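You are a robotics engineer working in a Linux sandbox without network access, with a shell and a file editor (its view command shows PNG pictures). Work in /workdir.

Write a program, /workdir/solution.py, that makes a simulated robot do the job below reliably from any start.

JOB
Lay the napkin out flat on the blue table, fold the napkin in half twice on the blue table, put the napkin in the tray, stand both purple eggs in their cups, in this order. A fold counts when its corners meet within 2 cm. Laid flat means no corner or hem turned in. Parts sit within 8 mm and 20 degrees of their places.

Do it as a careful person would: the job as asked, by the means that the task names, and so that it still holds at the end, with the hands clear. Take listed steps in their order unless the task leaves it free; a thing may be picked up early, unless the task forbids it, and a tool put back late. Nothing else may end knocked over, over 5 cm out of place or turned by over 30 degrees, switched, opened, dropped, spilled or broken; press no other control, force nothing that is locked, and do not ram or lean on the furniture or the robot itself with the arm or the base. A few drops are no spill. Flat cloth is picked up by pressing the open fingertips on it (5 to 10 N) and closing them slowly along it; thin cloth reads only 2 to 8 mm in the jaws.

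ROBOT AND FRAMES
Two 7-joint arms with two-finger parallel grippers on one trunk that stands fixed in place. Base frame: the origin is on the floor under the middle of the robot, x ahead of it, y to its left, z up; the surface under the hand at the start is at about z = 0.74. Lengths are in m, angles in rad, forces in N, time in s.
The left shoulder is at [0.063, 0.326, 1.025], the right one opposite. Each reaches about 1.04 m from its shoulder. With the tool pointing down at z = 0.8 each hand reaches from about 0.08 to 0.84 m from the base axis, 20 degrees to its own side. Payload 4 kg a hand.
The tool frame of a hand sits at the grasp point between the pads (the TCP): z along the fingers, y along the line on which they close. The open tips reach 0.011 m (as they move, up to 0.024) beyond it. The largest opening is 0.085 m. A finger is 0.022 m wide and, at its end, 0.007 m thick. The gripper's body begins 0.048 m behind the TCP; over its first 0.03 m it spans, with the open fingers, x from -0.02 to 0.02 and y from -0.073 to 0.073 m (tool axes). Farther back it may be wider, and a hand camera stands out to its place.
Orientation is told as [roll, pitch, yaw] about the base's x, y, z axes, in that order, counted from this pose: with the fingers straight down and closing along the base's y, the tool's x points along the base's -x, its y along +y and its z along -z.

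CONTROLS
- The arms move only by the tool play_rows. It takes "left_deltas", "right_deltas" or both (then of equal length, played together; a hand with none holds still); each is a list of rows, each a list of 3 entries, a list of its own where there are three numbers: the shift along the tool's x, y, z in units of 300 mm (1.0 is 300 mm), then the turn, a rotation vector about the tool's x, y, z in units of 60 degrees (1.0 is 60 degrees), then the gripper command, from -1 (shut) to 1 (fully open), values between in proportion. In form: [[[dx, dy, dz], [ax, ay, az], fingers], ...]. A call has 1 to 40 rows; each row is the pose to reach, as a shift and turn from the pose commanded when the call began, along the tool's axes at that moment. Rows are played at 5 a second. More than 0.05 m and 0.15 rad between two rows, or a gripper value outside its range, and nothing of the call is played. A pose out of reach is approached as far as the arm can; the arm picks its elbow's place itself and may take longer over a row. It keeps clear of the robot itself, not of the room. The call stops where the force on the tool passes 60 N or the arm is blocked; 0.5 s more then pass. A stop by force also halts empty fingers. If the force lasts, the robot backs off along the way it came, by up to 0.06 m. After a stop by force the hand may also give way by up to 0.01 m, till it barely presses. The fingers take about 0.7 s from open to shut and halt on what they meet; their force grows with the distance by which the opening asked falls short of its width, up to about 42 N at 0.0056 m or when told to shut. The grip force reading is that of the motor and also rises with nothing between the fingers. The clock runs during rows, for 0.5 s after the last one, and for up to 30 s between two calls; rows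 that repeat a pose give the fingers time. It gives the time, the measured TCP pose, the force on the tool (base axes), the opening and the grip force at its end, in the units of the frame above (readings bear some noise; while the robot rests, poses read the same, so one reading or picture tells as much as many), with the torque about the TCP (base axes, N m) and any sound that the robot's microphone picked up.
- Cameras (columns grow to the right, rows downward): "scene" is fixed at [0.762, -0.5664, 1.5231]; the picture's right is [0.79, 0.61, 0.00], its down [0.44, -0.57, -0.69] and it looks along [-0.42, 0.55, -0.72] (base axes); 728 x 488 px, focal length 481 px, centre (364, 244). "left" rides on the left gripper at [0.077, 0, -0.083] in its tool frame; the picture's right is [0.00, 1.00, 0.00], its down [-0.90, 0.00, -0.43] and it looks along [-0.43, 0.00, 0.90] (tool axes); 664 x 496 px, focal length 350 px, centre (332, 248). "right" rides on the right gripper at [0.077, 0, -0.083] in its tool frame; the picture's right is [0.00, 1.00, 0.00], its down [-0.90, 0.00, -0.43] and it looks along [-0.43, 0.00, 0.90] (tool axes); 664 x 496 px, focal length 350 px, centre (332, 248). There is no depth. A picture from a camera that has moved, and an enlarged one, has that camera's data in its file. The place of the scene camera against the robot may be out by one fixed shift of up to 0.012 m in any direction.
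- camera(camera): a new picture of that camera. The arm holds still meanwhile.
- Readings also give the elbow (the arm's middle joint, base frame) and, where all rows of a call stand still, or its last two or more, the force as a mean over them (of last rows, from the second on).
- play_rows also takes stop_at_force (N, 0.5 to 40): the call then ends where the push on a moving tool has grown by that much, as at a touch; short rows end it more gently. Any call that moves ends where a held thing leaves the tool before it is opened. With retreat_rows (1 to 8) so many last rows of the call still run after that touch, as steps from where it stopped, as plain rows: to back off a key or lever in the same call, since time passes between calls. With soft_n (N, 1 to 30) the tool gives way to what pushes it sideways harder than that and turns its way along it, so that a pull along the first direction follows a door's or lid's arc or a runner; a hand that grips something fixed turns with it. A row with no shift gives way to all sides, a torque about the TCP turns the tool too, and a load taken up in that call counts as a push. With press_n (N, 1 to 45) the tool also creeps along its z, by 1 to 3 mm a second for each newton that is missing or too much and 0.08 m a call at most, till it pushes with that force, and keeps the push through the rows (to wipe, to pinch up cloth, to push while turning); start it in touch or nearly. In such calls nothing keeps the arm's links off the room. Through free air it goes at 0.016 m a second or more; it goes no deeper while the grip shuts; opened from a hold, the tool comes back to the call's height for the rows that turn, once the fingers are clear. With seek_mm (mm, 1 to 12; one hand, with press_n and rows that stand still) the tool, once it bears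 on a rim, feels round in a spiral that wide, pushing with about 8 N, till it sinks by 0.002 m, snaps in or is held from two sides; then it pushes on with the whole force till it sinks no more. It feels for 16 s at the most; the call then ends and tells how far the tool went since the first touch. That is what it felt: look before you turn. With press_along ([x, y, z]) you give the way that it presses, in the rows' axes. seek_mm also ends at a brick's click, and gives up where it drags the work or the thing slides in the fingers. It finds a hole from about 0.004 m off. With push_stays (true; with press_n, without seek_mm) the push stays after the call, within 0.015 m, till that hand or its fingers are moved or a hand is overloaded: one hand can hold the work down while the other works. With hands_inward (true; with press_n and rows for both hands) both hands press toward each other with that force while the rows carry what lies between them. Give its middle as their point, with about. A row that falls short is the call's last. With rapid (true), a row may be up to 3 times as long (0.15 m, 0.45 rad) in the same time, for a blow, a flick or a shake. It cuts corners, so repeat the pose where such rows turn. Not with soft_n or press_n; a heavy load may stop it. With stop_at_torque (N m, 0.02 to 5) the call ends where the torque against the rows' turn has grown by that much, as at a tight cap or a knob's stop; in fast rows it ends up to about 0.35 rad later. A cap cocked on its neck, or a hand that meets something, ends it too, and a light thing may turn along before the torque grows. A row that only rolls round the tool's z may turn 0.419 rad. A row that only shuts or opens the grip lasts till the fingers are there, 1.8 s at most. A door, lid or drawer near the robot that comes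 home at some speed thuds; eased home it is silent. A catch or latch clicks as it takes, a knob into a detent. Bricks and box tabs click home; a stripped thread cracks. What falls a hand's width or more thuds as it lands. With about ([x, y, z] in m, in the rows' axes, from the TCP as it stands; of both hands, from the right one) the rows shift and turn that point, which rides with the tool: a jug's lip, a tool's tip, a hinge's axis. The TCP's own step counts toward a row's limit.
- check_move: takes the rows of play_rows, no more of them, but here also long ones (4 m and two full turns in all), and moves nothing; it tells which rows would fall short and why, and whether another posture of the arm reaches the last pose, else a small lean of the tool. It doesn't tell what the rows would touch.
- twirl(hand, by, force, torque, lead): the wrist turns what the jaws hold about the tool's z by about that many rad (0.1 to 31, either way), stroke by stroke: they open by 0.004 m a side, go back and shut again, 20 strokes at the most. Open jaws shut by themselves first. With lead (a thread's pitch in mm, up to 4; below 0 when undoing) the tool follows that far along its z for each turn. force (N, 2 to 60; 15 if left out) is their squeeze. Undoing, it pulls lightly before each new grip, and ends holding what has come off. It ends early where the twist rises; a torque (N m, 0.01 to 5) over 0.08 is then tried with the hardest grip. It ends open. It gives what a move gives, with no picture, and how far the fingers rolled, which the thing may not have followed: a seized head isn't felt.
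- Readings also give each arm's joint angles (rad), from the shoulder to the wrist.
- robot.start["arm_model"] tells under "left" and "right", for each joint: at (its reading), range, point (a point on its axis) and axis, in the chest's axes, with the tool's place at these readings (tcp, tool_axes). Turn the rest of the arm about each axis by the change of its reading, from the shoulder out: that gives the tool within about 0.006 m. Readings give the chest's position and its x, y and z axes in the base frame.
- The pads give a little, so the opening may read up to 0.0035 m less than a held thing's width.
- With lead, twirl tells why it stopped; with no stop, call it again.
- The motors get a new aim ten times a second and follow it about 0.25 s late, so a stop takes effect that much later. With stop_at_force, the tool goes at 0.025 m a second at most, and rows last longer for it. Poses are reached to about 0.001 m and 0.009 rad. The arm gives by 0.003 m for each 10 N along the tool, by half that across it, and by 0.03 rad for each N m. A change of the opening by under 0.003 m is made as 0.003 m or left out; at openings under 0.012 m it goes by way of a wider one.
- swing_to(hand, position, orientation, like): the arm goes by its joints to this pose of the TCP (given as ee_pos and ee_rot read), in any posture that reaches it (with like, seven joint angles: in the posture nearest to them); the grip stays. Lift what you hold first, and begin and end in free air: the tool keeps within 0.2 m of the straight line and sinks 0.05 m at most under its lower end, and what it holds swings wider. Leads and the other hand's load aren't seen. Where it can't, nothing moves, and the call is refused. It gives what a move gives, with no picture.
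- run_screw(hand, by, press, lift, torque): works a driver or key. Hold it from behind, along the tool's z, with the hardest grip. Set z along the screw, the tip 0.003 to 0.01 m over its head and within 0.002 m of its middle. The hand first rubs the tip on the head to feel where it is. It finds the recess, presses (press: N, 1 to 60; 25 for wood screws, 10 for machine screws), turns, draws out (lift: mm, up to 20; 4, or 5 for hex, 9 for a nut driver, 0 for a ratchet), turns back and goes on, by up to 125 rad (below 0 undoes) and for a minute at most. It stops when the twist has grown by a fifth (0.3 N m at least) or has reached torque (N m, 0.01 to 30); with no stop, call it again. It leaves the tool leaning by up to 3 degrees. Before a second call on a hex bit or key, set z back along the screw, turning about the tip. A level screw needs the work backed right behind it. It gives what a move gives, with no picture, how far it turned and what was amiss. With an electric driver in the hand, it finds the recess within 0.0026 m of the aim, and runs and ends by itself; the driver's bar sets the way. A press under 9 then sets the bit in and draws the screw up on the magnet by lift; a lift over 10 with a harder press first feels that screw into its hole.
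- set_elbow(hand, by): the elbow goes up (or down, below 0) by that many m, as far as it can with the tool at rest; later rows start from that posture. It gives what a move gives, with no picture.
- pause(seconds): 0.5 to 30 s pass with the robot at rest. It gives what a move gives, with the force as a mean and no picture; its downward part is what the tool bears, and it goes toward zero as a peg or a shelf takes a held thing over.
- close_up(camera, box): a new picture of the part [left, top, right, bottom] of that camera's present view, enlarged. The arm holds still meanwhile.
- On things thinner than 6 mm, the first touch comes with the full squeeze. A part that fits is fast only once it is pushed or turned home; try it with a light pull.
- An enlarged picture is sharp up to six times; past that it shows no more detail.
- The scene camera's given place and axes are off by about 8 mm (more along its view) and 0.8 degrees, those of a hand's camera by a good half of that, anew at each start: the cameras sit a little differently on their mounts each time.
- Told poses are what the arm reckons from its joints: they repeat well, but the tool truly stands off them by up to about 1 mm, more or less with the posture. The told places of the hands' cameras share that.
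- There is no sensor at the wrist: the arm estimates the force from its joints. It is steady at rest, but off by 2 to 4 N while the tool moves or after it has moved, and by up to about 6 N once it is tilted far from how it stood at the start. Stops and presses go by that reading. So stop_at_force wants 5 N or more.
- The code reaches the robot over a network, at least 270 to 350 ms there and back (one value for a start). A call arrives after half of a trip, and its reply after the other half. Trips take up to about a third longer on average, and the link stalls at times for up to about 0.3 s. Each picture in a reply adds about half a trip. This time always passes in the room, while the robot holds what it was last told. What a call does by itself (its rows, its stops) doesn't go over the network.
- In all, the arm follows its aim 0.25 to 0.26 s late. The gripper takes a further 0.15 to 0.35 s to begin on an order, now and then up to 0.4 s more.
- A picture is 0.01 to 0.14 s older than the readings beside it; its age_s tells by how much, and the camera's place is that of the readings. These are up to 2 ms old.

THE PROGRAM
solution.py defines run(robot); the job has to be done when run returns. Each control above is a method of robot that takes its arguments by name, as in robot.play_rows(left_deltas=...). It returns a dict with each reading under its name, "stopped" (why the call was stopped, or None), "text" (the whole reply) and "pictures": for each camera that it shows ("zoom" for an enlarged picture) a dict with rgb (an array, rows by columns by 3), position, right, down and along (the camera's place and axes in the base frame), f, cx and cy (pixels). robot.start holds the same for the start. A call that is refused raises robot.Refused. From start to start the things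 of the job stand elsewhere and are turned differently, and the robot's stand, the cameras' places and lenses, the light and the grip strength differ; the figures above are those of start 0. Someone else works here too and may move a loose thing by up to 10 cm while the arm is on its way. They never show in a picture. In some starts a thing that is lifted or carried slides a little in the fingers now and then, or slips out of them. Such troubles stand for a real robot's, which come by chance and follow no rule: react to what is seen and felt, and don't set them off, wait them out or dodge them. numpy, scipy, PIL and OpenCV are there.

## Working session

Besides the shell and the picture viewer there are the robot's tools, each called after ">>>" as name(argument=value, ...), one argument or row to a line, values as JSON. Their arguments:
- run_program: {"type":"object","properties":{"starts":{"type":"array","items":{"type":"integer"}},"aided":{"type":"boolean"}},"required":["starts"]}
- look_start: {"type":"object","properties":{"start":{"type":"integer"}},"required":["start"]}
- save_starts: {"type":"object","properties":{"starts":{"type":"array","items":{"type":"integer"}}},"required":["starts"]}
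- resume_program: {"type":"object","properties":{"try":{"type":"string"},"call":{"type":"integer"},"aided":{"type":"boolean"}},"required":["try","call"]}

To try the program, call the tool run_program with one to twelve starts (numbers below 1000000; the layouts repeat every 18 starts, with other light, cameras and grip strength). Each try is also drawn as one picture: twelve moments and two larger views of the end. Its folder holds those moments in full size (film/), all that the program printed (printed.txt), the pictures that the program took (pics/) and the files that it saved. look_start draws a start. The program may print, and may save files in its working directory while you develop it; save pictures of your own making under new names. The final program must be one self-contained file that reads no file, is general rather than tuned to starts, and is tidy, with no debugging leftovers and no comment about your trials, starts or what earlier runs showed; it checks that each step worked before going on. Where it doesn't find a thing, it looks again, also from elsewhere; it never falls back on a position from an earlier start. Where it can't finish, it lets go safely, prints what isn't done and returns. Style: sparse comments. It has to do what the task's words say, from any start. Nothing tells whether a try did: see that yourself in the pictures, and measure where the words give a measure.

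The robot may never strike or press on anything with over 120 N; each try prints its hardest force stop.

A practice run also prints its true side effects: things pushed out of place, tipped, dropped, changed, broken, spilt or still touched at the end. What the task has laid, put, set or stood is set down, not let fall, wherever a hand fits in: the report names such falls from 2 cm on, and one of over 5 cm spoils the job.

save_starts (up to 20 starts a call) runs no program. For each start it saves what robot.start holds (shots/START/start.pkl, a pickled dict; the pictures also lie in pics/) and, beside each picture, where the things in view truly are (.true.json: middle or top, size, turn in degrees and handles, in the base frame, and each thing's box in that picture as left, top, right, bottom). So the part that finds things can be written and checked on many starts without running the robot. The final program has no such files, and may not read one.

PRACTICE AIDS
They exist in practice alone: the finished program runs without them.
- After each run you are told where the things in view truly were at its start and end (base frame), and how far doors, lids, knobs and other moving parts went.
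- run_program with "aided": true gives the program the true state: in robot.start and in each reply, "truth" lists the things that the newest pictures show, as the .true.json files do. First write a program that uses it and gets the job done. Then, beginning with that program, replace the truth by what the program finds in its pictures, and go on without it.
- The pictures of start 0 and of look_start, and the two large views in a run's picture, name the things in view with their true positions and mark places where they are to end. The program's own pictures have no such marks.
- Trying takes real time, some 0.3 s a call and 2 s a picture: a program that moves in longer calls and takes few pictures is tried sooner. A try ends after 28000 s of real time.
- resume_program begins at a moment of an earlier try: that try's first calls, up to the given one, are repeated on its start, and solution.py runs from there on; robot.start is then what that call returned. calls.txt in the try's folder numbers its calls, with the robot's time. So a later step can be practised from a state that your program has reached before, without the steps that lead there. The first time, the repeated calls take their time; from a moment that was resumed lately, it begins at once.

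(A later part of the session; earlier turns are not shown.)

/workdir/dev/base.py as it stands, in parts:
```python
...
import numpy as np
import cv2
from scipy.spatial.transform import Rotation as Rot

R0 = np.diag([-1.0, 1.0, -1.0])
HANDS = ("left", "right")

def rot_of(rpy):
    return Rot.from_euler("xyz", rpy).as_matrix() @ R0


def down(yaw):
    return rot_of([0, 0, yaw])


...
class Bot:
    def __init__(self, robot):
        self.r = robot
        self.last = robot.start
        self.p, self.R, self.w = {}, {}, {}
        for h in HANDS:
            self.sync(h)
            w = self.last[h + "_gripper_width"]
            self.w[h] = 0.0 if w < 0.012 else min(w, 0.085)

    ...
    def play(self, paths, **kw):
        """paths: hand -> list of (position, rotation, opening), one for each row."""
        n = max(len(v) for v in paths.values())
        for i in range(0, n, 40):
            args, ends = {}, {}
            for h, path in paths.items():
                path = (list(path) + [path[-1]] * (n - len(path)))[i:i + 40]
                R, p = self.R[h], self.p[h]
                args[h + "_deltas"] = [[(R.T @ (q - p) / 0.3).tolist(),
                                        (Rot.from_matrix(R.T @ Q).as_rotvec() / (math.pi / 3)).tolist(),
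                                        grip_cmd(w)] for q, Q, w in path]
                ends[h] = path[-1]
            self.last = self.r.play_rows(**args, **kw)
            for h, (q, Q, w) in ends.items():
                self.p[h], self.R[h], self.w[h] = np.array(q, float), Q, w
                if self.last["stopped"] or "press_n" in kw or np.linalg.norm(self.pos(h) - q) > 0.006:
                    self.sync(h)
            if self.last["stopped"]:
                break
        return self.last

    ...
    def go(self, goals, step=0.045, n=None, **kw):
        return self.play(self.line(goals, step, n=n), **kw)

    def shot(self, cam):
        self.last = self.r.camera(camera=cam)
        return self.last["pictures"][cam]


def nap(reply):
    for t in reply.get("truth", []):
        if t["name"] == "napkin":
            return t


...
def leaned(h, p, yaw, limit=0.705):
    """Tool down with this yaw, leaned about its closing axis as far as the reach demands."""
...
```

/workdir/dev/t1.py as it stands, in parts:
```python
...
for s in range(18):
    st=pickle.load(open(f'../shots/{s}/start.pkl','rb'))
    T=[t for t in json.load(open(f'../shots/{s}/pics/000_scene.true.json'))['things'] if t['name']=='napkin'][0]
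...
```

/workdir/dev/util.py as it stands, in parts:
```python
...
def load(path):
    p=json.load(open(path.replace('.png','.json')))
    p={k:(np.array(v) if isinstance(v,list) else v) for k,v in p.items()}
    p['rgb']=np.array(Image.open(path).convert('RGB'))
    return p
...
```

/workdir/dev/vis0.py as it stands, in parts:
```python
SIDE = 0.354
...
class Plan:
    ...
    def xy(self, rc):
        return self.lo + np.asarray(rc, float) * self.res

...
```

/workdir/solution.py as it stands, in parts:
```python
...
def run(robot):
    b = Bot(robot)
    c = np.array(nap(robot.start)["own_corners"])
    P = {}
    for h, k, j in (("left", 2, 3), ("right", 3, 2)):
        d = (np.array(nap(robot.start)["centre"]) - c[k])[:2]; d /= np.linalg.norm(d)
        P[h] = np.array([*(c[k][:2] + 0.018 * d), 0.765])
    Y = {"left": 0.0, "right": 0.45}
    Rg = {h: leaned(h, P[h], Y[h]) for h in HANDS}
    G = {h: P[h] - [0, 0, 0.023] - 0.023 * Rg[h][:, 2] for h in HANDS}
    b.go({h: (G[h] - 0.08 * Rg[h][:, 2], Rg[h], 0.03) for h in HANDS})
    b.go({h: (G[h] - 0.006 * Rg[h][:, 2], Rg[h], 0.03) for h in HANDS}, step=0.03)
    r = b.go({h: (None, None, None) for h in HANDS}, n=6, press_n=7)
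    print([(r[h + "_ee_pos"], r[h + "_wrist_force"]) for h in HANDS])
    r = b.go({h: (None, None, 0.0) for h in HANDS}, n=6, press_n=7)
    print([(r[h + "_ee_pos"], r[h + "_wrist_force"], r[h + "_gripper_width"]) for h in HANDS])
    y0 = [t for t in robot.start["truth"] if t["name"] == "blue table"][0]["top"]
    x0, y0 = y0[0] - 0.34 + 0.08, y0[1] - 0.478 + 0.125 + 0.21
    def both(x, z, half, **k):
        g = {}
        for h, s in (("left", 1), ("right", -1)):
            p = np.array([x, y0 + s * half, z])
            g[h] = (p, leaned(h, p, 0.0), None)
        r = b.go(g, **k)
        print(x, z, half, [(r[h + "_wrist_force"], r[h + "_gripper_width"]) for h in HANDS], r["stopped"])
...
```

View /workdir/w/m.png

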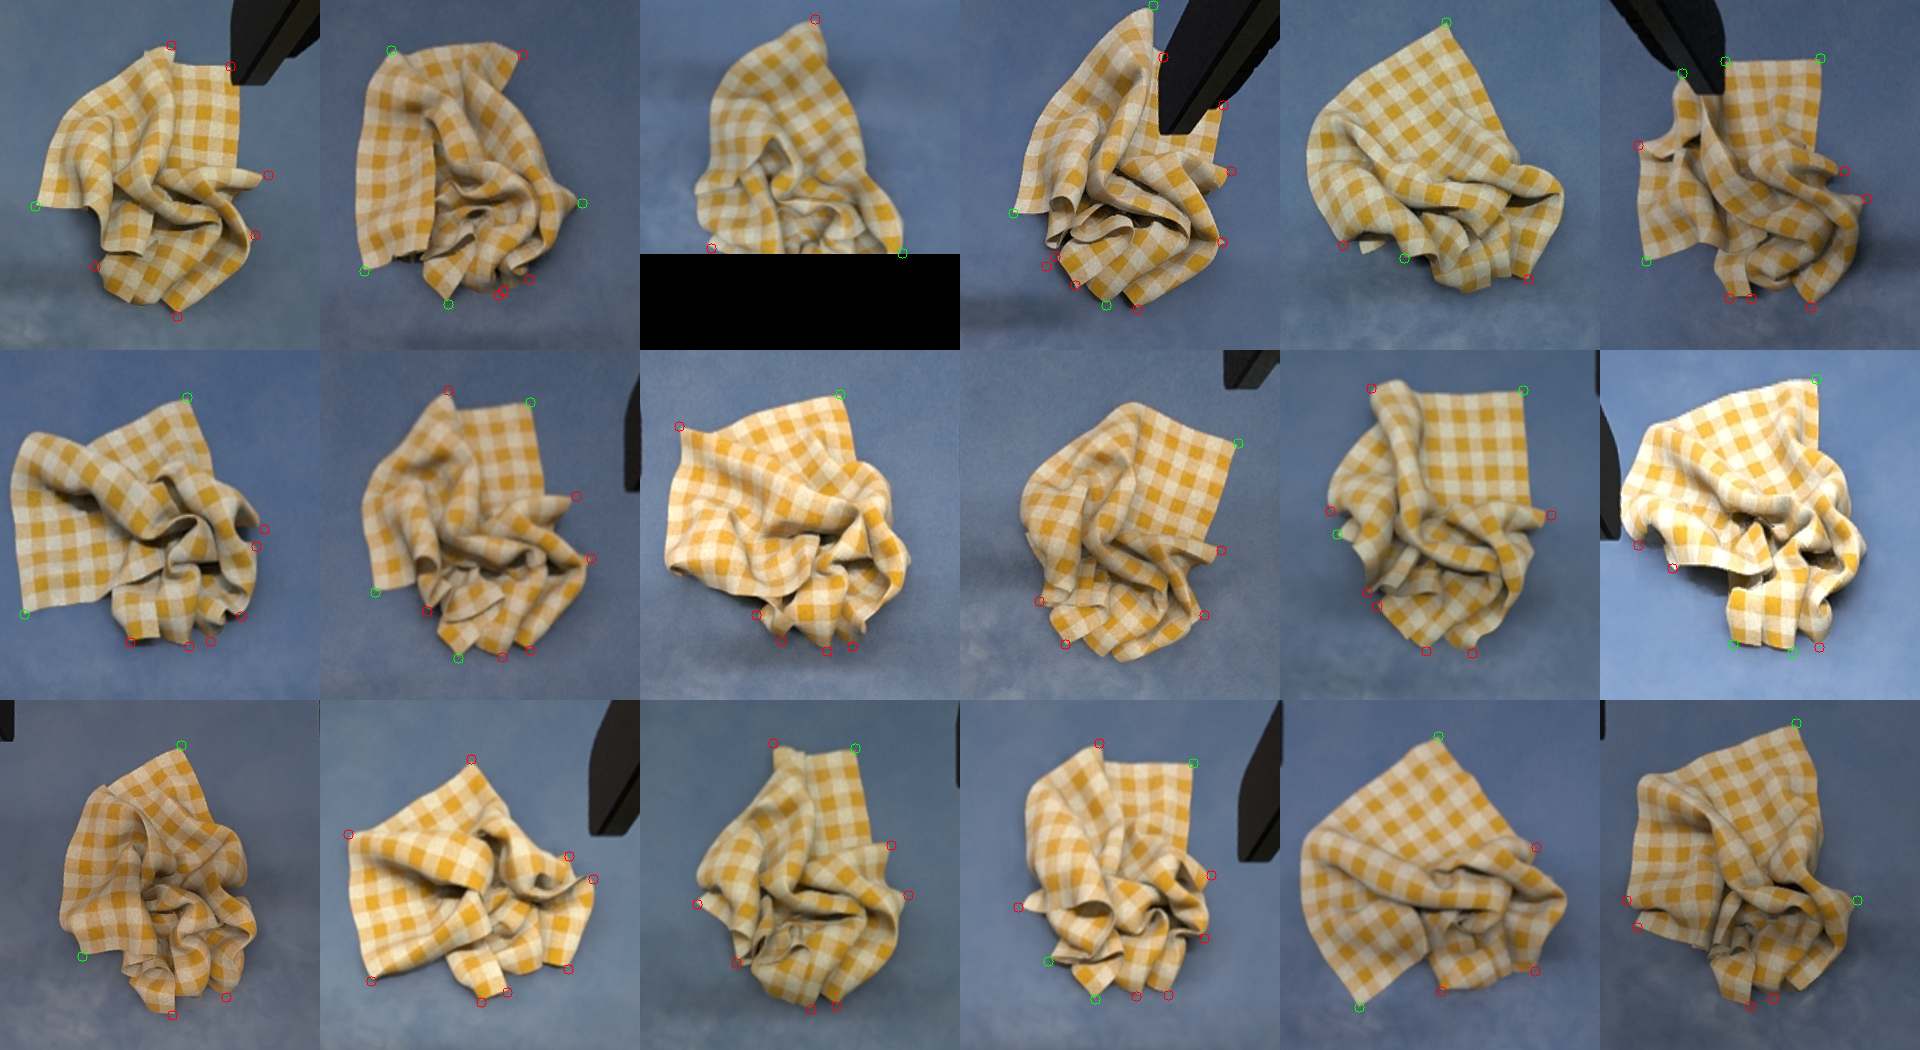

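```bash
cd /workdir/dev && python3 - <<'EOF'
import pickle
ids={round(pickle.load(open(f'../shots/{s}/start.pkl','rb'))['left_ee_pos'][0],4):s for s in range(18)}
open('ids.py','w').write(f"IDS = {ids}\n")
s=open('base.py').read()
s=s.replace("import cv2\n","import cv2\nfrom scipy import ndimage\n")
s=s.replace('''            self.last = self.r.play_rows(**args, **kw)
''','''            self.last = self.r.play_rows(**args, **kw)
            for ln in self.last["text"].split("\\n"):
                if not ln.startswith(("time", "left_", "right_", "chest", "left joints", "right joints")):
                    log("   !", self.last["time"], ln[:230])
''')
s=s.replace('''def rot_of''','''def log(*a):
    with open("log.txt", "a") as f:
        print(*[np.round(x, 4).tolist() if isinstance(x, (np.ndarray, float)) else x for x in a], file=f)


def rot_of''',1)
open('base.py','w').write(s)
EOF
cat > e3.py <<'EOF'
def unit(v):
    return np.asarray(v, float) / np.linalg.norm(v)


def v3(xy, z):
    return np.array([xy[0], xy[1], z], float)


def run(robot):
    sid = IDS[min(IDS, key=lambda k: abs(k - robot.start["left_ee_pos"][0]))]
    b = Bot(robot)
    tb = [t for t in robot.start["truth"] if t["name"] == "blue table"][0]["top"]
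    xn, y0 = tb[0] - 0.34 + 0.05, tb[1] - 0.478 + 0.125 + 0.235
    S = {"left": 1, "right": -1}

    def pinch(P, Y, W, shift=None):
        Rg = {h: leaned(h, v3(P[h], 0.765), Y[h]) for h in HANDS}
        G = {h: v3(P[h], 0.742) - 0.023 * Rg[h][:, 2] for h in HANDS}
        b.go({h: (G[h] - 0.07 * Rg[h][:, 2], Rg[h], W[h]) for h in HANDS})
        b.go({h: (G[h] - 0.004 * Rg[h][:, 2], Rg[h], W[h]) for h in HANDS}, step=0.03)
        r = b.go({h: (None, None, None) for h in HANDS}, n=5, press_n=7)
        for h in HANDS: b.shot(h)
        r = b.go({h: (b.p[h] + (shift[h] if shift else 0), None, 0.0) for h in HANDS}, n=6, press_n=7)
        log("pinch", [(r[h + "_ee_pos"], r[h + "_wrist_force"], r[h + "_gripper_width"]) for h in HANDS])
        for h in HANDS: b.shot(h)
        b.go({h: (b.p[h] + [0, 0, 0.04], None, None) for h in HANDS}, n=2)

    def lay(sgn, half, Y, xin):
        def pose(x, z):
            g = {}
            for h in HANDS:
                p = np.array([x, y0 + S[h] * half[h], z])
                g[h] = (p, leaned(h, p, Y[h]), None)
            return g
        xe = xn + SIDE - xin if sgn > 0 else xn + xin
        xs = xe - sgn * 0.36
        b.go(pose(xs + sgn * 0.08, 1.12), step=0.04)
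        r = b.go(pose(xs, 1.09), step=0.03)
        log("hang", [(r[h + "_wrist_force"], r[h + "_gripper_width"]) for h in HANDS])
        b.shot("scene")
        b.go(pose(xe - sgn * 0.05, 0.80), step=0.025)
        b.go(pose(xe, 0.768), step=0.02)
        b.shot("left"); log("laid", nap(b.last))

    def release(kind, W, shift=None):
        if kind == 0:
            b.go({h: (None, None, 0.04) for h in HANDS}, n=4)
        else:
            b.go({h: (None, None, None) for h in HANDS}, n=4, press_n=4)
            b.go({h: (b.p[h] - (shift[h] if shift else 0), None, W[h] + 0.004) for h in HANDS}, n=6, press_n=4)
        b.go({h: (b.p[h] + [0, 0, 0.07], None, None) for h in HANDS}, n=4)
        for h in HANDS: b.shot(h)
        b.go({"left": ([xn + 0.14, y0 + 0.02, 1.2], down(0), 0.085), "right": ([0.4, y0 - 0.35, 1.0], down(0), None)})
        pic = b.shot("left"); log("released", nap(b.last))
        return pic

    T = nap(robot.start)
    c = np.array(T["own_corners"])[:, :2]
    P = {h: c[k] + 0.018 * unit(np.array(T["centre"][:2]) - c[k]) for h, k in (("left", 2), ("right", 3))}
    W = {h: 0.03 for h in HANDS}
    pinch(P, {"left": 1.0, "right": 0.3}, W)
    lay(1, {h: 0.14 for h in HANDS}, {h: 0 for h in HANDS}, 0.02)
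    pic = release(0, W)
    # (closing angle from the hem, opening, inset along, inset across)
    V = [(0, 0.024, 0.016, 0.010), (0, 0.026, 0.008, 0.010), (90, 0.024, 0.011, 0.016), (90, 0.026, 0.011, 0.008),
         (45, 0.024, 0.012, 0.012), (0, 0.016, 0.012, 0.008), (45, 0.03, 0.009, 0.009), (-45, 0.024, 0.014, 0.014)]
    order = [0, 1, 2, 5, 9, 10, 12, 14, 16].index(sid)
    for cyc, (sgn, ks) in enumerate(((-1, (1, 0)), (1, (2, 3)))):
        T = nap(b.last); c = np.array(T["own_corners"])[:, :2]
        if cyc == 1 and T["lies_open"] < 0.8:
            break
        P, Y, YL, W, half = {}, {}, {}, {}, {}
        for i, (h, k) in enumerate(zip(HANDS, ks)):
            ang, w, al, ac = V[(order + 3 * i + 4 * cyc) % 8]
            log("variant", cyc, h, ang, w, al, ac, "release", order % 2)
            e1 = unit(c[ks[1 - i]] - c[k])
            e2 = np.array([-e1[1], e1[0]]); e2 *= np.sign(e2 @ (np.array(T["centre"][:2]) - c[k]))
            P[h] = c[k] + al * e1 + ac * e2
            def yaw_for(e1, e2):
                d = math.cos(math.radians(ang)) * e1 + math.sin(math.radians(ang)) * e2
                y = math.atan2(d[1], d[0]) - math.pi / 2
                lo = -0.6 if h == "left" else -2.7
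                return (y - lo) % math.pi + lo
            Y[h] = yaw_for(e1, e2); YL[h] = yaw_for(np.array([0, -S[h]]), np.array([-sgn, 0])); W[h] = w
            half[h] = SIDE / 2 - al - w / 2 * abs(math.cos(math.radians(ang))) - 0.002
        pinch(P, Y, W)
        lay(sgn, half, YL, 0.02)
        pic = release(order % 2, W)
EOF
cat base.py ids.py vis0.py e3.py > ../solution.py
```

```text
(no output)
```

>>> run_program(
  starts=[0,1,2,5,10,12,14,16],
  aided=true,
)

```text
start 0: the program ran to its end; ended at 86 s after 42 calls; force stops 0; side effects: none; picture: runs/004_start0/film.png
truly, at the start (base frame, m): napkin middle [0.569, 0.157, 0.756], its own corners [[0.532, 0.149, 0.741], [0.465, 0.186, 0.754], [0.565, 0.277, 0.741], [0.7, 0.075, 0.741]], 31% lying open; blue table top [0.597, 0.298, 0.74], turned 90.0 degrees; breakfast tray top [0.452, -0.18, 0.745], turned -90.0 degrees; purple egg middle [0.382, -0.395, 0.775], turned 90.0 degrees; purple egg middle [0.45, -0.395, 0.775], turned 90.0 degrees; tray middle [0.452, -0.18, 0.75], turned -90.0 degrees; double egg cup middle [0.575, -0.18, 0.76], turned 90.0 degrees; drying stand middle [0.416, -0.395, 0.747], turned 180.0 degrees; green iced cake middle [0.417, 0.5, 0.752], turned -175.0 degrees
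truly, at the end (base frame, m): napkin middle [0.458, 0.057, 0.749], its own corners [[0.35, -0.042, 0.741], [0.513, 0.156, 0.741], [0.445, 0.072, 0.741], [0.64, 0.036, 0.75]], 34% lying open; blue table top [0.597, 0.298, 0.74], turned 90.0 degrees; breakfast tray top [0.452, -0.18, 0.745], turned -90.0 degrees; purple egg middle [0.382, -0.395, 0.775], turned 90.0 degrees; purple egg middle [0.45, -0.395, 0.775], turned 90.0 degrees; tray middle [0.452, -0.18, 0.75], turned -90.0 degrees; double egg cup middle [0.575, -0.18, 0.76], turned 90.0 degrees; drying stand middle [0.416, -0.395, 0.747], turned 180.0 degrees
truly, parts that move: pink cake box right back ear turns from 90 (shut) to 0 (open) degrees: 0 at the start, 0 to 0 on the way, 0 at the end; pink cake box right lid wing turns from 90 (shut) to 0 (open) degrees: 0 at the start, 0 to 0 on the way, 0 at the end; pink cake box right side turns from 90 (shut) to 0 (open) degrees: 0 at the start, 0 to 0 on the way, 0 at the end; pink cake box right front ear turns from 90 (shut) to 0 (open) degrees: -0 at the start, -0 to -0 on the way, -0 at the end; pink cake box back wall turns from 90 (shut) to 0 (open) degrees: -0 at the start, -0 to -0 on the way, -0 at the end; pink cake box lid turns from 90 (shut) to 0 (open) degrees: -0 at the start, -0 to -0 on the way, -0 at the end; pink cake box lid flap turns from 90 (shut) to 0 (open) degrees: 0 at the start, 0 to 0 on the way, 0 at the end; pink cake box front wall turns from 90 (shut) to 0 (open) degrees: -0 at the start, -0 to -0 on the way, -0 at the end

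start 1: the program ran to its end; ended at 85 s after 43 calls; force stops 0; side effects: none; picture: runs/004_start1/film.png
truly, at the start (base frame, m): napkin middle [0.592, 0.152, 0.757], its own corners [[0.576, 0.114, 0.741], [0.488, 0.175, 0.751], [0.522, 0.257, 0.741], [0.732, 0.102, 0.741]], 31% lying open; blue table top [0.597, 0.248, 0.74], turned 90.0 degrees; breakfast tray top [0.452, -0.23, 0.745], turned -90.0 degrees; purple egg middle [0.346, -0.41, 0.761], turned 173.0 degrees; purple egg middle [0.666, -0.392, 0.761], turned 59.0 degrees; tray middle [0.452, -0.23, 0.75], turned -90.0 degrees; double egg cup middle [0.575, -0.23, 0.76], turned 90.0 degrees; drying stand middle [0.487, -0.415, 0.747], turned -180.0 degrees
truly, at the end (base frame, m): napkin middle [0.592, 0.15, 0.753], its own corners [[0.574, 0.117, 0.741], [0.482, 0.163, 0.756], [0.527, 0.267, 0.745], [0.746, 0.099, 0.743]], 34% lying open; blue table top [0.597, 0.248, 0.74], turned 90.0 degrees; breakfast tray top [0.452, -0.23, 0.745], turned -90.0 degrees; purple egg middle [0.346, -0.41, 0.761], turned 173.0 degrees; purple egg middle [0.666, -0.392, 0.761], turned 59.0 degrees; tray middle [0.452, -0.23, 0.75], turned -90.0 degrees; double egg cup middle [0.575, -0.23, 0.76], turned 90.0 degrees; drying stand middle [0.487, -0.415, 0.747], turned -180.0 degrees
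truly, parts that move: pink cake box right back ear turns from 90 (shut) to 0 (open) degrees: 0 at the start, 0 to 0 on the way, 0 at the end; pink cake box right side turns from 90 (shut) to 0 (open) degrees: 0 at the start, 0 to 0 on the way, 0 at the end; pink cake box right lid wing turns from 90 (shut) to 0 (open) degrees: 0 at the start, 0 to 0 on the way, 0 at the end; pink cake box right front ear turns from 90 (shut) to 0 (open) degrees: -0 at the start, -0 to -0 on the way, -0 at the end; pink cake box back wall turns from 90 (shut) to 0 (open) degrees: -0 at the start, -0 to -0 on the way, -0 at the end; pink cake box lid turns from 90 (shut) to 0 (open) degrees: -0 at the start, -0 to -0 on the way, -0 at the end; pink cake box lid flap turns from 90 (shut) to 0 (open) degrees: 0 at the start, 0 to 0 on the way, 0 at the end; pink cake box front wall turns from 90 (shut) to 0 (open) degrees: -0 at the start, -0 to -0 on the way, -0 at the end

start 2: the program ran to its end; ended at 128 s after 63 calls; force stops 0; side effects: none; picture: runs/004_start2/film.png
truly, at the start (base frame, m): napkin middle [0.42, 0.152, 0.759], its own corners [[0.364, 0.134, 0.741], [0.317, 0.146, 0.758], [0.375, 0.243, 0.741], [0.597, 0.137, 0.741]], 29% lying open; blue table top [0.547, 0.248, 0.74], turned 90.0 degrees; breakfast tray top [0.402, -0.23, 0.745], turned -90.0 degrees; purple egg middle [0.417, -0.407, 0.775], turned 88.0 degrees; purple egg middle [0.484, -0.41, 0.775], turned 88.0 degrees; double egg cup middle [0.525, -0.23, 0.76], turned 90.0 degrees; tray middle [0.402, -0.23, 0.75], turned -90.0 degrees; drying stand middle [0.451, -0.408, 0.747], turned 178.0 degrees; green iced cake middle [0.367, 0.45, 0.752], turned -175.0 degrees
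truly, at the end (base frame, m): napkin middle [0.434, 0.127, 0.741], its own corners [[0.265, -0.06, 0.742], [0.254, 0.291, 0.741], [0.589, 0.304, 0.743], [0.604, -0.022, 0.741]], 96% lying open; blue table top [0.547, 0.248, 0.74], turned 90.0 degrees; breakfast tray top [0.402, -0.23, 0.745], turned -90.0 degrees; purple egg middle [0.417, -0.407, 0.775], turned 88.0 degrees; purple egg middle [0.484, -0.41, 0.775], turned 88.0 degrees; tray middle [0.402, -0.23, 0.75], turned -90.0 degrees; double egg cup middle [0.525, -0.23, 0.76], turned 90.0 degrees; drying stand middle [0.451, -0.408, 0.747], turned 178.0 degrees
truly, parts that move: pink cake box right side turns from 90 (shut) to 0 (open) degrees: 0 at the start, 0 to 0 on the way, 0 at the end; pink cake box right front ear turns from 90 (shut) to 0 (open) degrees: -0 at the start, -0 to -0 on the way, -0 at the end; pink cake box right back ear turns from 90 (shut) to 0 (open) degrees: 0 at the start, 0 to 0 on the way, 0 at the end; pink cake box right lid wing turns from 90 (shut) to 0 (open) degrees: 0 at the start, 0 to 0 on the way, 0 at the end; pink cake box front wall turns from 90 (shut) to 0 (open) degrees: -0 at the start, -0 to -0 on the way, -0 at the end; pink cake box wall top turns from 90 (shut) to 0 (open) degrees: -0 at the start, -0 to -0 on the way, -0 at the end; pink cake box back wall turns from 90 (shut) to 0 (open) degrees: -0 at the start, -0 to -0 on the way, -0 at the end; pink cake box lid turns from 90 (shut) to 0 (open) degrees: -0 at the start, -0 to -0 on the way, -0 at the end

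start 5: the program ran to its end; ended at 84 s after 43 calls; force stops 0; side effects: none; picture: runs/004_start5/film.png
truly, at the start (base frame, m): napkin middle [0.564, 0.33, 0.757], its own corners [[0.537, 0.293, 0.741], [0.465, 0.333, 0.766], [0.503, 0.449, 0.741], [0.707, 0.273, 0.741]], 32% lying open; blue table top [0.597, 0.348, 0.74], turned 90.0 degrees; breakfast tray top [0.452, -0.13, 0.745], turned -90.0 degrees; purple egg middle [0.4, -0.347, 0.761], turned -173.0 degrees; purple egg middle [0.607, -0.322, 0.775], turned 83.0 degrees; tray middle [0.452, -0.13, 0.75], turned -90.0 degrees; double egg cup middle [0.575, -0.13, 0.76], turned 90.0 degrees; drying stand middle [0.573, -0.318, 0.747], turned 173.0 degrees; green iced cake middle [0.417, 0.55, 0.752], turned -175.0 degrees
truly, at the end (base frame, m): napkin middle [0.46, 0.1, 0.753], its own corners [[0.336, 0.044, 0.741], [0.511, 0.158, 0.741], [0.47, -0.001, 0.741], [0.566, 0.084, 0.766]], 24% lying open; blue table top [0.597, 0.348, 0.74], turned 90.0 degrees; breakfast tray top [0.452, -0.13, 0.745], turned -90.0 degrees; purple egg middle [0.4, -0.347, 0.761], turned -173.0 degrees; purple egg middle [0.607, -0.322, 0.775], turned 83.0 degrees; tray middle [0.452, -0.13, 0.75], turned -90.0 degrees; double egg cup middle [0.575, -0.13, 0.76], turned 90.0 degrees; drying stand middle [0.573, -0.318, 0.747], turned 173.0 degrees
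truly, parts that move: pink cake box right back ear turns from 90 (shut) to 0 (open) degrees: 0 at the start, 0 to 0 on the way, 0 at the end; pink cake box right side turns from 90 (shut) to 0 (open) degrees: 0 at the start, 0 to 0 on the way, 0 at the end; pink cake box right lid wing turns from 90 (shut) to 0 (open) degrees: 0 at the start, 0 to 0 on the way, 0 at the end; pink cake box right front ear turns from 90 (shut) to 0 (open) degrees: -0 at the start, -0 to -0 on the way, -0 at the end; pink cake box back wall turns from 90 (shut) to 0 (open) degrees: -0 at the start, -0 to -0 on the way, -0 at the end; pink cake box lid turns from 90 (shut) to 0 (open) degrees: -0 at the start, -0 to -0 on the way, -0 at the end; pink cake box front wall turns from 90 (shut) to 0 (open) degrees: -0 at the start, -0 to -0 on the way, -0 at the end; pink cake box wall top turns from 90 (shut) to 0 (open) degrees: -0 at the start, -0 to -0 on the way, -0 at the end

start 10: the program ran to its end; ended at 80 s after 43 calls; force stops 0; side effects: none; picture: runs/004_start10/film.png
truly, at the start (base frame, m): napkin middle [0.544, 0.262, 0.756], its own corners [[0.505, 0.252, 0.741], [0.444, 0.294, 0.748], [0.549, 0.364, 0.741], [0.69, 0.181, 0.743]], 33% lying open; blue table top [0.547, 0.348, 0.74], turned 90.0 degrees; breakfast tray top [0.402, -0.13, 0.745], turned -90.0 degrees; purple egg middle [0.353, -0.31, 0.775], turned 70.0 degrees; purple egg middle [0.65, -0.268, 0.761], turned 25.0 degrees; double egg cup middle [0.525, -0.13, 0.76], turned 90.0 degrees; tray middle [0.402, -0.13, 0.75], turned -90.0 degrees; drying stand middle [0.385, -0.322, 0.747], turned 160.0 degrees; green iced cake middle [0.367, 0.55, 0.752], turned -175.0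 degrees
truly, at the end (base frame, m): napkin middle [0.484, 0.103, 0.752], its own corners [[0.285, 0.119, 0.75], [0.614, 0.079, 0.741], [0.496, 0.244, 0.75], [0.586, 0.022, 0.741]], 30% lying open; blue table top [0.547, 0.348, 0.74], turned 90.0 degrees; breakfast tray top [0.402, -0.13, 0.745], turned -90.0 degrees; purple egg middle [0.353, -0.31, 0.775], turned 70.0 degrees; purple egg middle [0.65, -0.268, 0.761], turned 25.0 degrees; tray middle [0.402, -0.13, 0.75], turned -90.0 degrees; double egg cup middle [0.525, -0.13, 0.76], turned 90.0 degrees; drying stand middle [0.385, -0.322, 0.747], turned 160.0 degrees
truly, parts that move: pink cake box right back ear turns from 90 (shut) to 0 (open) degrees: 0 at the start, 0 to 0 on the way, 0 at the end; pink cake box right lid wing turns from 90 (shut) to 0 (open) degrees: 0 at the start, 0 to 0 on the way, 0 at the end; pink cake box right side turns from 90 (shut) to 0 (open) degrees: 0 at the start, 0 to 0 on the way, 0 at the end; pink cake box lid turns from 90 (shut) to 0 (open) degrees: -0 at the start, -0 to -0 on the way, -0 at the end; pink cake box back wall turns from 90 (shut) to 0 (open) degrees: -0 at the start, -0 to -0 on the way, -0 at the end; pink cake box lid flap turns from 90 (shut) to 0 (open) degrees: 0 at the start, 0 to 0 on the way, 0 at the end; pink cake box right front ear turns from 90 (shut) to 0 (open) degrees: -0 at the start, -0 to -0 on the way, -0 at the end; pink cake box front wall turns from 90 (shut) to 0 (open) degrees: -0 at the start, -0 to -0 on the way, -0 at the end

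start 12: the program ran to its end; ended at 93 s after 42 calls; force stops 0; side effects: none; picture: runs/004_start12/film.png
truly, at the start (base frame, m): napkin middle [0.517, 0.199, 0.758], its own corners [[0.492, 0.151, 0.741], [0.405, 0.19, 0.751], [0.485, 0.29, 0.74], [0.679, 0.183, 0.741]], 30% lying open; blue table top [0.547, 0.298, 0.74], turned 90.0 degrees; breakfast tray top [0.402, -0.18, 0.745], turned -90.0 degrees; purple egg middle [0.627, -0.377, 0.761], turned 65.0 degrees; purple egg middle [0.32, -0.406, 0.761], turned -14.0 degrees; tray middle [0.402, -0.18, 0.75], turned -90.0 degrees; double egg cup middle [0.525, -0.18, 0.76], turned 90.0 degrees; drying stand middle [0.437, -0.365, 0.747], turned -180.0 degrees; green iced cake middle [0.367, 0.5, 0.752], turned -175.0 degrees
truly, at the end (base frame, m): napkin middle [0.514, 0.043, 0.751], its own corners [[0.284, 0.031, 0.741], [0.551, 0.001, 0.741], [0.533, 0.203, 0.75], [0.599, -0.083, 0.742]], 39% lying open; blue table top [0.547, 0.298, 0.74], turned 90.0 degrees; breakfast tray top [0.402, -0.18, 0.745], turned -90.0 degrees; purple egg middle [0.627, -0.377, 0.761], turned 65.0 degrees; purple egg middle [0.32, -0.406, 0.761], turned -14.0 degrees; tray middle [0.402, -0.18, 0.75], turned -90.0 degrees; double egg cup middle [0.525, -0.18, 0.76], turned 90.0 degrees; drying stand middle [0.437, -0.365, 0.747], turned -180.0 degrees
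truly, parts that move: pink cake box right back ear turns from 90 (shut) to 0 (open) degrees: 0 at the start, 0 to 0 on the way, 0 at the end; pink cake box right side turns from 90 (shut) to 0 (open) degrees: 0 at the start, 0 to 0 on the way, 0 at the end; pink cake box right lid wing turns from 90 (shut) to 0 (open) degrees: 0 at the start, 0 to 0 on the way, 0 at the end; pink cake box right front ear turns from 90 (shut) to 0 (open) degrees: -0 at the start, -0 to -0 on the way, -0 at the end; pink cake box back wall turns from 90 (shut) to 0 (open) degrees: -0 at the start, -0 to -0 on the way, -0 at the end; pink cake box lid turns from 90 (shut) to 0 (open) degrees: -0 at the start, -0 to -0 on the way, -0 at the end; pink cake box lid flap turns from 90 (shut) to 0 (open) degrees: 0 at the start, 0 to 0 on the way, 0 at the end; pink cake box front wall turns from 90 (shut) to 0 (open) degrees: -0 at the start, -0 to -0 on the way, -0 at the end

start 14: the program ran to its end; ended at 131 s after 65 calls; force stops 0; side effects: none; picture: runs/004_start14/film.png
truly, at the start (base frame, m): napkin middle [0.544, 0.125, 0.756], its own corners [[0.512, 0.098, 0.747], [0.439, 0.131, 0.744], [0.541, 0.23, 0.741], [0.693, 0.072, 0.741]], 29% lying open; blue table top [0.547, 0.248, 0.74], turned 90.0 degrees; breakfast tray top [0.402, -0.23, 0.745], turned -90.0 degrees; purple egg middle [0.536, -0.415, 0.775], turned 86.0 degrees; purple egg middle [0.398, -0.406, 0.761], turned -51.0 degrees; double egg cup middle [0.525, -0.23, 0.76], turned 90.0 degrees; tray middle [0.402, -0.23, 0.75], turned -90.0 degrees; drying stand middle [0.57, -0.418, 0.747], turned 176.0 degrees; green iced cake middle [0.367, 0.45, 0.752], turned -175.0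 degrees
truly, at the end (base frame, m): napkin middle [0.427, 0.128, 0.741], its own corners [[0.252, -0.051, 0.741], [0.285, 0.292, 0.741], [0.594, 0.308, 0.742], [0.594, -0.026, 0.741]], 96% lying open; blue table top [0.547, 0.248, 0.74], turned 90.0 degrees; breakfast tray top [0.402, -0.23, 0.745], turned -90.0 degrees; purple egg middle [0.536, -0.415, 0.775], turned 86.0 degrees; purple egg middle [0.398, -0.406, 0.761], turned -51.0 degrees; tray middle [0.402, -0.23, 0.75], turned -90.0 degrees; double egg cup middle [0.525, -0.23, 0.76], turned 90.0 degrees; drying stand middle [0.57, -0.418, 0.747], turned 176.0 degrees
truly, parts that move: pink cake box right back ear turns from 90 (shut) to 0 (open) degrees: 0 at the start, 0 to 0 on the way, 0 at the end; pink cake box right lid wing turns from 90 (shut) to 0 (open) degrees: 0 at the start, 0 to 0 on the way, 0 at the end; pink cake box right side turns from 90 (shut) to 0 (open) degrees: 0 at the start, 0 to 0 on the way, 0 at the end; pink cake box right front ear turns from 90 (shut) to 0 (open) degrees: -0 at the start, -0 to -0 on the way, -0 at the end; pink cake box lid turns from 90 (shut) to 0 (open) degrees: -0 at the start, -0 to -0 on the way, -0 at the end; pink cake box front wall turns from 90 (shut) to 0 (open) degrees: -0 at the start, -0 to -0 on the way, -0 at the end; pink cake box wall top turns from 90 (shut) to 0 (open) degrees: -0 at the start, -0 to -0 on the way, -0 at the end; pink cake box inner wall turns from 90 (shut) to 0 (open) degrees: 0 at the start, 0 to 0 on the way, 0 at the end

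start 16: the program ran to its end; ended at 121 s after 63 calls; force stops 0; side effects: none; picture: runs/004_start16/film.png
truly, at the start (base frame, m): napkin middle [0.508, 0.108, 0.756], its own corners [[0.49, 0.077, 0.74], [0.428, 0.056, 0.745], [0.402, 0.193, 0.741], [0.671, 0.116, 0.742]], 36% lying open; blue table top [0.547, 0.198, 0.74], turned 90.0 degrees; breakfast tray top [0.402, -0.28, 0.745], turned -90.0 degrees; purple egg middle [0.355, -0.54, 0.761], turned -165.0 degrees; purple egg middle [0.527, -0.501, 0.775], turned 89.0 degrees; double egg cup middle [0.525, -0.28, 0.76], turned 90.0 degrees; tray middle [0.402, -0.28, 0.75], turned -90.0 degrees; drying stand middle [0.493, -0.5, 0.747], turned 179.0 degrees; green iced cake middle [0.367, 0.4, 0.752], turned -175.0 degrees
truly, at the end (base frame, m): napkin middle [0.462, 0.099, 0.741], its own corners [[0.279, -0.073, 0.741], [0.296, 0.275, 0.742], [0.641, 0.265, 0.743], [0.63, -0.081, 0.741]], 96% lying open; blue table top [0.547, 0.198, 0.74], turned 90.0 degrees; breakfast tray top [0.402, -0.28, 0.745], turned -90.0 degrees; purple egg middle [0.355, -0.54, 0.761], turned -165.0 degrees; purple egg middle [0.527, -0.501, 0.775], turned 89.0 degrees; tray middle [0.402, -0.28, 0.75], turned -90.0 degrees; double egg cup middle [0.525, -0.28, 0.76], turned 90.0 degrees; drying stand middle [0.493, -0.5, 0.747], turned 179.0 degrees
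truly, parts that move: pink cake box right side turns from 90 (shut) to 0 (open) degrees: 0 at the start, 0 to 0 on the way, 0 at the end; pink cake box right back ear turns from 90 (shut) to 0 (open) degrees: 0 at the start, 0 to 0 on the way, 0 at the end; pink cake box right front ear turns from 90 (shut) to 0 (open) degrees: -0 at the start, -0 to -0 on the way, -0 at the end; pink cake box right lid wing turns from 90 (shut) to 0 (open) degrees: 0 at the start, 0 to 0 on the way, 0 at the end; pink cake box back wall turns from 90 (shut) to 0 (open) degrees: -0 at the start, -0 to -0 on the way, -0 at the end; pink cake box front wall turns from 90 (shut) to 0 (open) degrees: -0 at the start, -0 to -0 on the way, -0 at the end; pink cake box wall top turns from 90 (shut) to 0 (open) degrees: -0 at the start, -0 to -0 on the way, -0 at the end; pink cake box inner wall turns from 90 (shut) to 0 (open) degrees: 0 at the start, 0 to 0 on the way, 0 at the end
```

```bash
cd /workdir; ls runs/004_start0 runs/004_start0/pics | grep -v json | tr '\n' ' '; for s in 0 1 2 5 10 12 14 16; do echo == $s; find runs/004_start$s -name log.txt | xargs cat | sed -E "s/\{'name.*'own_corners'//" | cut -c1-200; done | head -60
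```

```text
runs/004_start0: calls.txt film film.png log.txt pics printed.txt solution.py  runs/004_start0/pics: 000_left.png 000_right.png 000_scene.png 005_left.png 006_right.png 009_left.png 010_right.png 015_scene.png 019_left.png 023_left.png 024_right.png 026_left.png 032_left.png 033_right.png 036_left.png 037_right.png 042_scene.png 046_left.png 050_left.png 051_right.png 054_left.png == 0
pinch [([0.5664, 0.2581, 0.7651], [-0.6, -1.6, 6.8], 0.0), ([0.6826, 0.0841, 0.7671], [-1.5, 1.6, 8.1], 0.0016)]
hang [([-1.0, 0.9, 0.4], 0.0), ([1.8, 0.6, -0.9], 0.0016)]
laid : [[0.338, -0.043, 0.741], [0.511, 0.15, 0.741], [0.439, 0.067, 0.742], [0.65, 0.04, 0.741]], 'lies_open': 0.35}
released : [[0.338, -0.043, 0.741], [0.511, 0.15, 0.741], [0.439, 0.067, 0.742], [0.64, 0.036, 0.75]], 'lies_open': 0.35}
variant 0 left 0 0.024 0.016 0.01 release 0
variant 0 right 90 0.026 0.011 0.008 release 0
pinch [([0.5078, 0.1309, 0.7651], [-0.8, -1.5, 6.4], 0.0), ([0.3512, -0.0396, 0.7658], [-1.2, 0.6, 6.2], 0.0)]
hang [([-1.4, -0.7, -1.1], 0.0), ([1.7, -0.1, 0.5], 0.0)]
laid : [[0.338, -0.042, 0.741], [0.513, 0.156, 0.741], [0.445, 0.072, 0.741], [0.64, 0.036, 0.75]], 'lies_open': 0.35}
released : [[0.35, -0.042, 0.741], [0.513, 0.156, 0.741], [0.445, 0.072, 0.741], [0.64, 0.036, 0.75]], 'lies_open': 0.34}
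== 1
pinch [([0.5335, 0.2405, 0.7655], [2.2, 0.5, 7.0], 0.0), ([0.7103, 0.1088, 0.7671], [-0.2, 2.1, 6.9], 0.0)]
hang [([-0.4, 2.5, -0.2], 0.0), ([-2.0, 0.9, -2.8], 0.0)]
laid : [[0.576, 0.114, 0.741], [0.484, 0.17, 0.749], [0.522, 0.269, 0.746], [0.744, 0.099, 0.743]], 'lies_open': 0.34}
released : [[0.576, 0.114, 0.741], [0.484, 0.17, 0.749], [0.527, 0.269, 0.746], [0.744, 0.099, 0.743]], 'lies_open': 0.33}
variant 0 left 0 0.026 0.008 0.01 release 1
variant 0 right 45 0.024 0.012 0.012 release 1
   ! 43.6 left hand out of reach, approached as far as the arm can: row 10 (row 10: the arm would meet the other arm; short by 0.032 m and 0.087 rad)
   ! 44.9 left hand out of reach, approached as far as the arm can: row 2 (row 2: the arm would meet the other arm; short by 0.017 m and 0.017 rad)
pinch [([0.4926, 0.1791, 0.7895], [-1.3, 12.6, 7.2], 0.0), ([0.5782, 0.1264, 0.7667], [0.3, -10.7, 6.3], 0.0)]
   ! 61.8 stopped in row 2 (right hand): the held thing left the tool; the commanded pose is now the measured one
hang [([0.5, 2.2, 0.0], 0.0), ([-0.4, 0.1, 1.7], 0.0)]
laid : [[0.574, 0.117, 0.741], [0.482, 0.163, 0.756], [0.527, 0.267, 0.745], [0.746, 0.099, 0.743]], 'lies_open': 0.34}
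released : [[0.574, 0.117, 0.741], [0.482, 0.163, 0.756], [0.527, 0.267, 0.745], [0.746, 0.099, 0.743]], 'lies_open': 0.34}
== 2
pinch [([0.3842, 0.2256, 0.7659], [0.9, -0.8, 7.1], 0.0076), ([0.5796, 0.14, 0.7651], [1.5, 0.3, 7.1], 0.0016)]
hang [([-1.1, -5.1, 0.3], 0.002), ([3.1, 4.1, -1.5], 0.0016)]
laid : [[0.284, -0.038, 0.741], [0.29, 0.313, 0.741], [0.614, 0.281, 0.746], [0.604, -0.006, 0.75]], 'lies_open': 0.86}
released : [[0.284, -0.038, 0.741], [0.29, 0.313, 0.741], [0.628, 0.288, 0.742], [0.609, -0.006, 0.741]], 'lies_open': 0.9}
variant 0 left 90 0.024 0.011 0.016 release 0
variant 0 right 0 0.016 0.012 0.008 release 0
pinch [([0.3065, 0.3017, 0.7652], [-0.9, 0.5, 7.5], 0.0), ([0.2917, -0.0254, 0.765], [2.2, 0.8, 8.3], 0.0016)]
   ! 63.4 stopped in row 2 (left hand): the held thing left the tool; the commanded pose is now the measured one
hang [([-1.2, -0.6, -0.2], 0.0), ([1.0, 0.3, -2.4], 0.0)]
   ! 74.5 left hand out of reach, approached as far as the arm can: row 3 (row 3: joint 4 at its end (1 is at the shoulder); short by 0.018 m and 0.0 rad)
laid : [[0.284, -0.037, 0.741], [0.288, 0.312, 0.741], [0.631, 0.286, 0.743], [0.609, -0.006, 0.741]], 'lies_open': 0.91}
released : [[0.284, -0.037, 0.741], [0.288, 0.312, 0.741], [0.631, 0.286, 0.743], [0.609, -0.006, 0.741]], 'lies_open': 0.91}
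variant 1 left 45 0.03 0.009 0.009 release 0
variant 1 right 0 0.026 0.008 0.01 release 0
pinch [([0.623, 0.2773, 0.7659], [-0.6, -0.8, 7.5], 0.0044), ([0.6005, 0.0042, 0.7658], [0.8, 1.3, 7.0], 0.0032)]
hang [([0.8, -1.1, -0.5], 0.0016), ([2.7, 0.1, -0.8], 0.002)]
laid : [[0.265, -0.06, 0.742], [0.254, 0.292, 0.741], [0.582, 0.295, 0.745], [0.602, -0.021, 0.741]], 'lies_open': 0.94}
released : [[0.265, -0.06, 0.742], [0.254, 0.291, 0.741], [0.589, 0.304, 0.743], [0.604, -0.022, 0.741]], 'lies_open': 0.96}
== 5
pinch [([0.5128, 0.4315, 0.7652], [-2.1, -1.8, 8.0], 0.0), ([0.6784, 0.2776, 0.766], [-0.8, -1.8, 8.4], 0.0011)]
hang [([-0.1, -1.0, 1.5], 0.0), ([2.4, 0.1, 1.0], 0.0011)]
laid : [[0.391, 0.012, 0.74], [0.445, 0.197, 0.741], [0.356, 0.031, 0.741], [0.635, 0.067, 0.753]], 'lies_open': 0.34}
released : [[0.391, 0.012, 0.741], [0.445, 0.197, 0.741], [0.356, 0.031, 0.741], [0.646, 0.054, 0.753]], 'lies_open': 0.34}
variant 0 left 90 0.026 0.011 0.008 release 1
variant 0 right 45 0.03 0.009 0.009 release 1
pinch [([0.4496, 0.1835, 0.7651], [-2.7, 0.2, 8.0], 0.0), ([0.4041, 0.0188, 0.7654], [-0.2, -2.9, 7.5], 0.0015)]
   ! 61.0 right hand out of reach, approached as far as the arm can: row 10 (row 10: joint 4, 6 at its end (1 is at the shoulder); short by 0.03 m and 0.017 rad)
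   ! 62.0 right hand out of reach, approached as far as the arm can: row 1 (row 1: joint 4, 6 at its end (1 is at the shoulder); short by 0.019 m and 0.017 rad)
hang [([-0.4, -1.3, -0.5], 0.0), ([0.7, 0.5, 0.7], 0.0015)]
laid : [[0.34, 0.04, 0.741], [0.51, 0.158, 0.741], [0.47, -0.001, 0.741], [0.565, 0.084, 0.769]], 'lies_open': 0.24}
released : [[0.336, 0.044, 0.741], [0.511, 0.158, 0.741], [0.47, -0.001, 0.741], [0.566, 0.084, 0.766]], 'lies_open': 0.24}
== 10
pinch [([0.5481, 0.3466, 0.766], [-1.6, 0.9, 7.6], 0.0027), ([0.6711, 0.1899, 0.7669], [0.3, 0.9, 6.0], 0.0019)]
hang [([-0.8, -1.8, 0.1], 0.0027), ([0.0, 2.8, 0.5], 0.0019)]
```

```bash
cd /workdir; for s in 2 14 16; do echo == $s; grep -E "variant|pinch|hang|!" runs/004_start$s/log.txt | sed -E "s/\{'name.*'own_corners'//" | cut -c1-130; done; cat > dev/crop.py <<'EOF'
import sys,glob
from PIL import Image, ImageDraw
# crop.py out cols box files
out,cols,box=sys.argv[1],int(sys.argv[2]),eval(sys.argv[3]); fs=sys.argv[4:]
w,h=box[2]-box[0],box[3]-box[1]; sc=box[4] if len(box)>4 else 1
w,h=int(w*sc),int(h*sc)
M=Image.new('RGB',(w*cols,h*((len(fs)+cols-1)//cols)))
for k,f in enumerate(fs):
    i=Image.open(f).convert('RGB').crop(box[:4]).point(lambda v:255*(v/255)**0.75).resize((w,h),Image.LANCZOS)
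    ImageDraw.Draw(i).text((2,2),f.replace('runs/','').replace('pics/','').replace('start','s').replace('.png',''),fill=(255,0,0))
    M.paste(i,((k%cols)*w,(k//cols)*h))
M.save(out)
EOF
f=""; for s in 2 14 16; do f="$f $(ls runs/004_start$s/pics/*.png | grep -v -E "scene|000_" | sed -n '9,12p;17,20p')"; done; python3 dev/crop.py w/m.png 8 "(202,170,462,440,0.9)" $f
```

```text
== 2
pinch [([0.3842, 0.2256, 0.7659], [0.9, -0.8, 7.1], 0.0076), ([0.5796, 0.14, 0.7651], [1.5, 0.3, 7.1], 0.0016)]
hang [([-1.1, -5.1, 0.3], 0.002), ([3.1, 4.1, -1.5], 0.0016)]
variant 0 left 90 0.024 0.011 0.016 release 0
variant 0 right 0 0.016 0.012 0.008 release 0
pinch [([0.3065, 0.3017, 0.7652], [-0.9, 0.5, 7.5], 0.0), ([0.2917, -0.0254, 0.765], [2.2, 0.8, 8.3], 0.0016)]
   ! 63.4 stopped in row 2 (left hand): the held thing left the tool; the commanded pose is now the measured one
hang [([-1.2, -0.6, -0.2], 0.0), ([1.0, 0.3, -2.4], 0.0)]
   ! 74.5 left hand out of reach, approached as far as the arm can: row 3 (row 3: joint 4 at its end (1 is at the shoulder); short
variant 1 left 45 0.03 0.009 0.009 release 0
variant 1 right 0 0.026 0.008 0.01 release 0
pinch [([0.623, 0.2773, 0.7659], [-0.6, -0.8, 7.5], 0.0044), ([0.6005, 0.0042, 0.7658], [0.8, 1.3, 7.0], 0.0032)]
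hang [([0.8, -1.1, -0.5], 0.0016), ([2.7, 0.1, -0.8], 0.002)]
== 14
pinch [([0.5424, 0.2112, 0.7651], [-1.0, 0.5, 7.4], 0.0017), ([0.6738, 0.0784, 0.766], [0.0, 0.0, 7.2], 0.0031)]
hang [([1.4, 1.3, 0.2], 0.0017), ([-0.3, 0.2, 0.2], 0.0017)]
variant 0 left -45 0.024 0.014 0.014 release 1
variant 0 right 90 0.024 0.011 0.016 release 1
pinch [([0.3425, 0.2866, 0.7654], [0.7, -1.7, 6.0], 0.0), ([0.3368, -0.0362, 0.7655], [-1.6, 0.5, 7.3], 0.0)]
hang [([0.3, -1.0, -1.2], 0.0), ([1.0, -0.1, -1.5], 0.0)]
   ! 69.4 left hand out of reach, approached as far as the arm can: row 3 (row 3: joint 4 at its end (1 is at the shoulder); short
variant 1 left 90 0.026 0.011 0.008 release 1
variant 1 right 45 0.03 0.009 0.009 release 1
pinch [([0.6086, 0.2878, 0.7653], [-1.2, -1.3, 6.9], 0.0017), ([0.5986, -0.0217, 0.7649], [-0.5, 1.6, 7.1], 0.0017)]
hang [([0.6, -4.5, 1.7], 0.0017), ([0.7, 4.9, -0.8], 0.0017)]
== 16
pinch [([0.4167, 0.1812, 0.7657], [-0.4, -0.2, 6.8], 0.0017), ([0.6516, 0.1139, 0.7686], [3.1, -1.5, 7.6], 0.0017)]
hang [([0.4, -0.2, 0.2], 0.0017), ([0.7, 1.1, 0.0], 0.0017)]
variant 0 left 0 0.024 0.016 0.01 release 0
variant 0 right 90 0.026 0.011 0.008 release 0
pinch [([0.2906, 0.2399, 0.7651], [-0.3, -0.6, 7.0], 0.0), ([0.28, -0.0802, 0.7651], [1.1, -0.8, 6.3], 0.0)]
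hang [([0.1, -0.5, 2.5], 0.0), ([2.0, -1.1, 0.2], 0.0)]
variant 1 left 45 0.024 0.012 0.012 release 0
variant 1 right -45 0.024 0.014 0.014 release 0
pinch [([0.6061, 0.2457, 0.7657], [-1.4, 1.0, 7.9], 0.0017), ([0.6018, -0.0731, 0.7652], [0.4, -0.1, 7.2], 0.0)]
hang [([0.2, -0.3, 2.2], 0.0), ([0.5, 1.3, -0.4], 0.0)]
```

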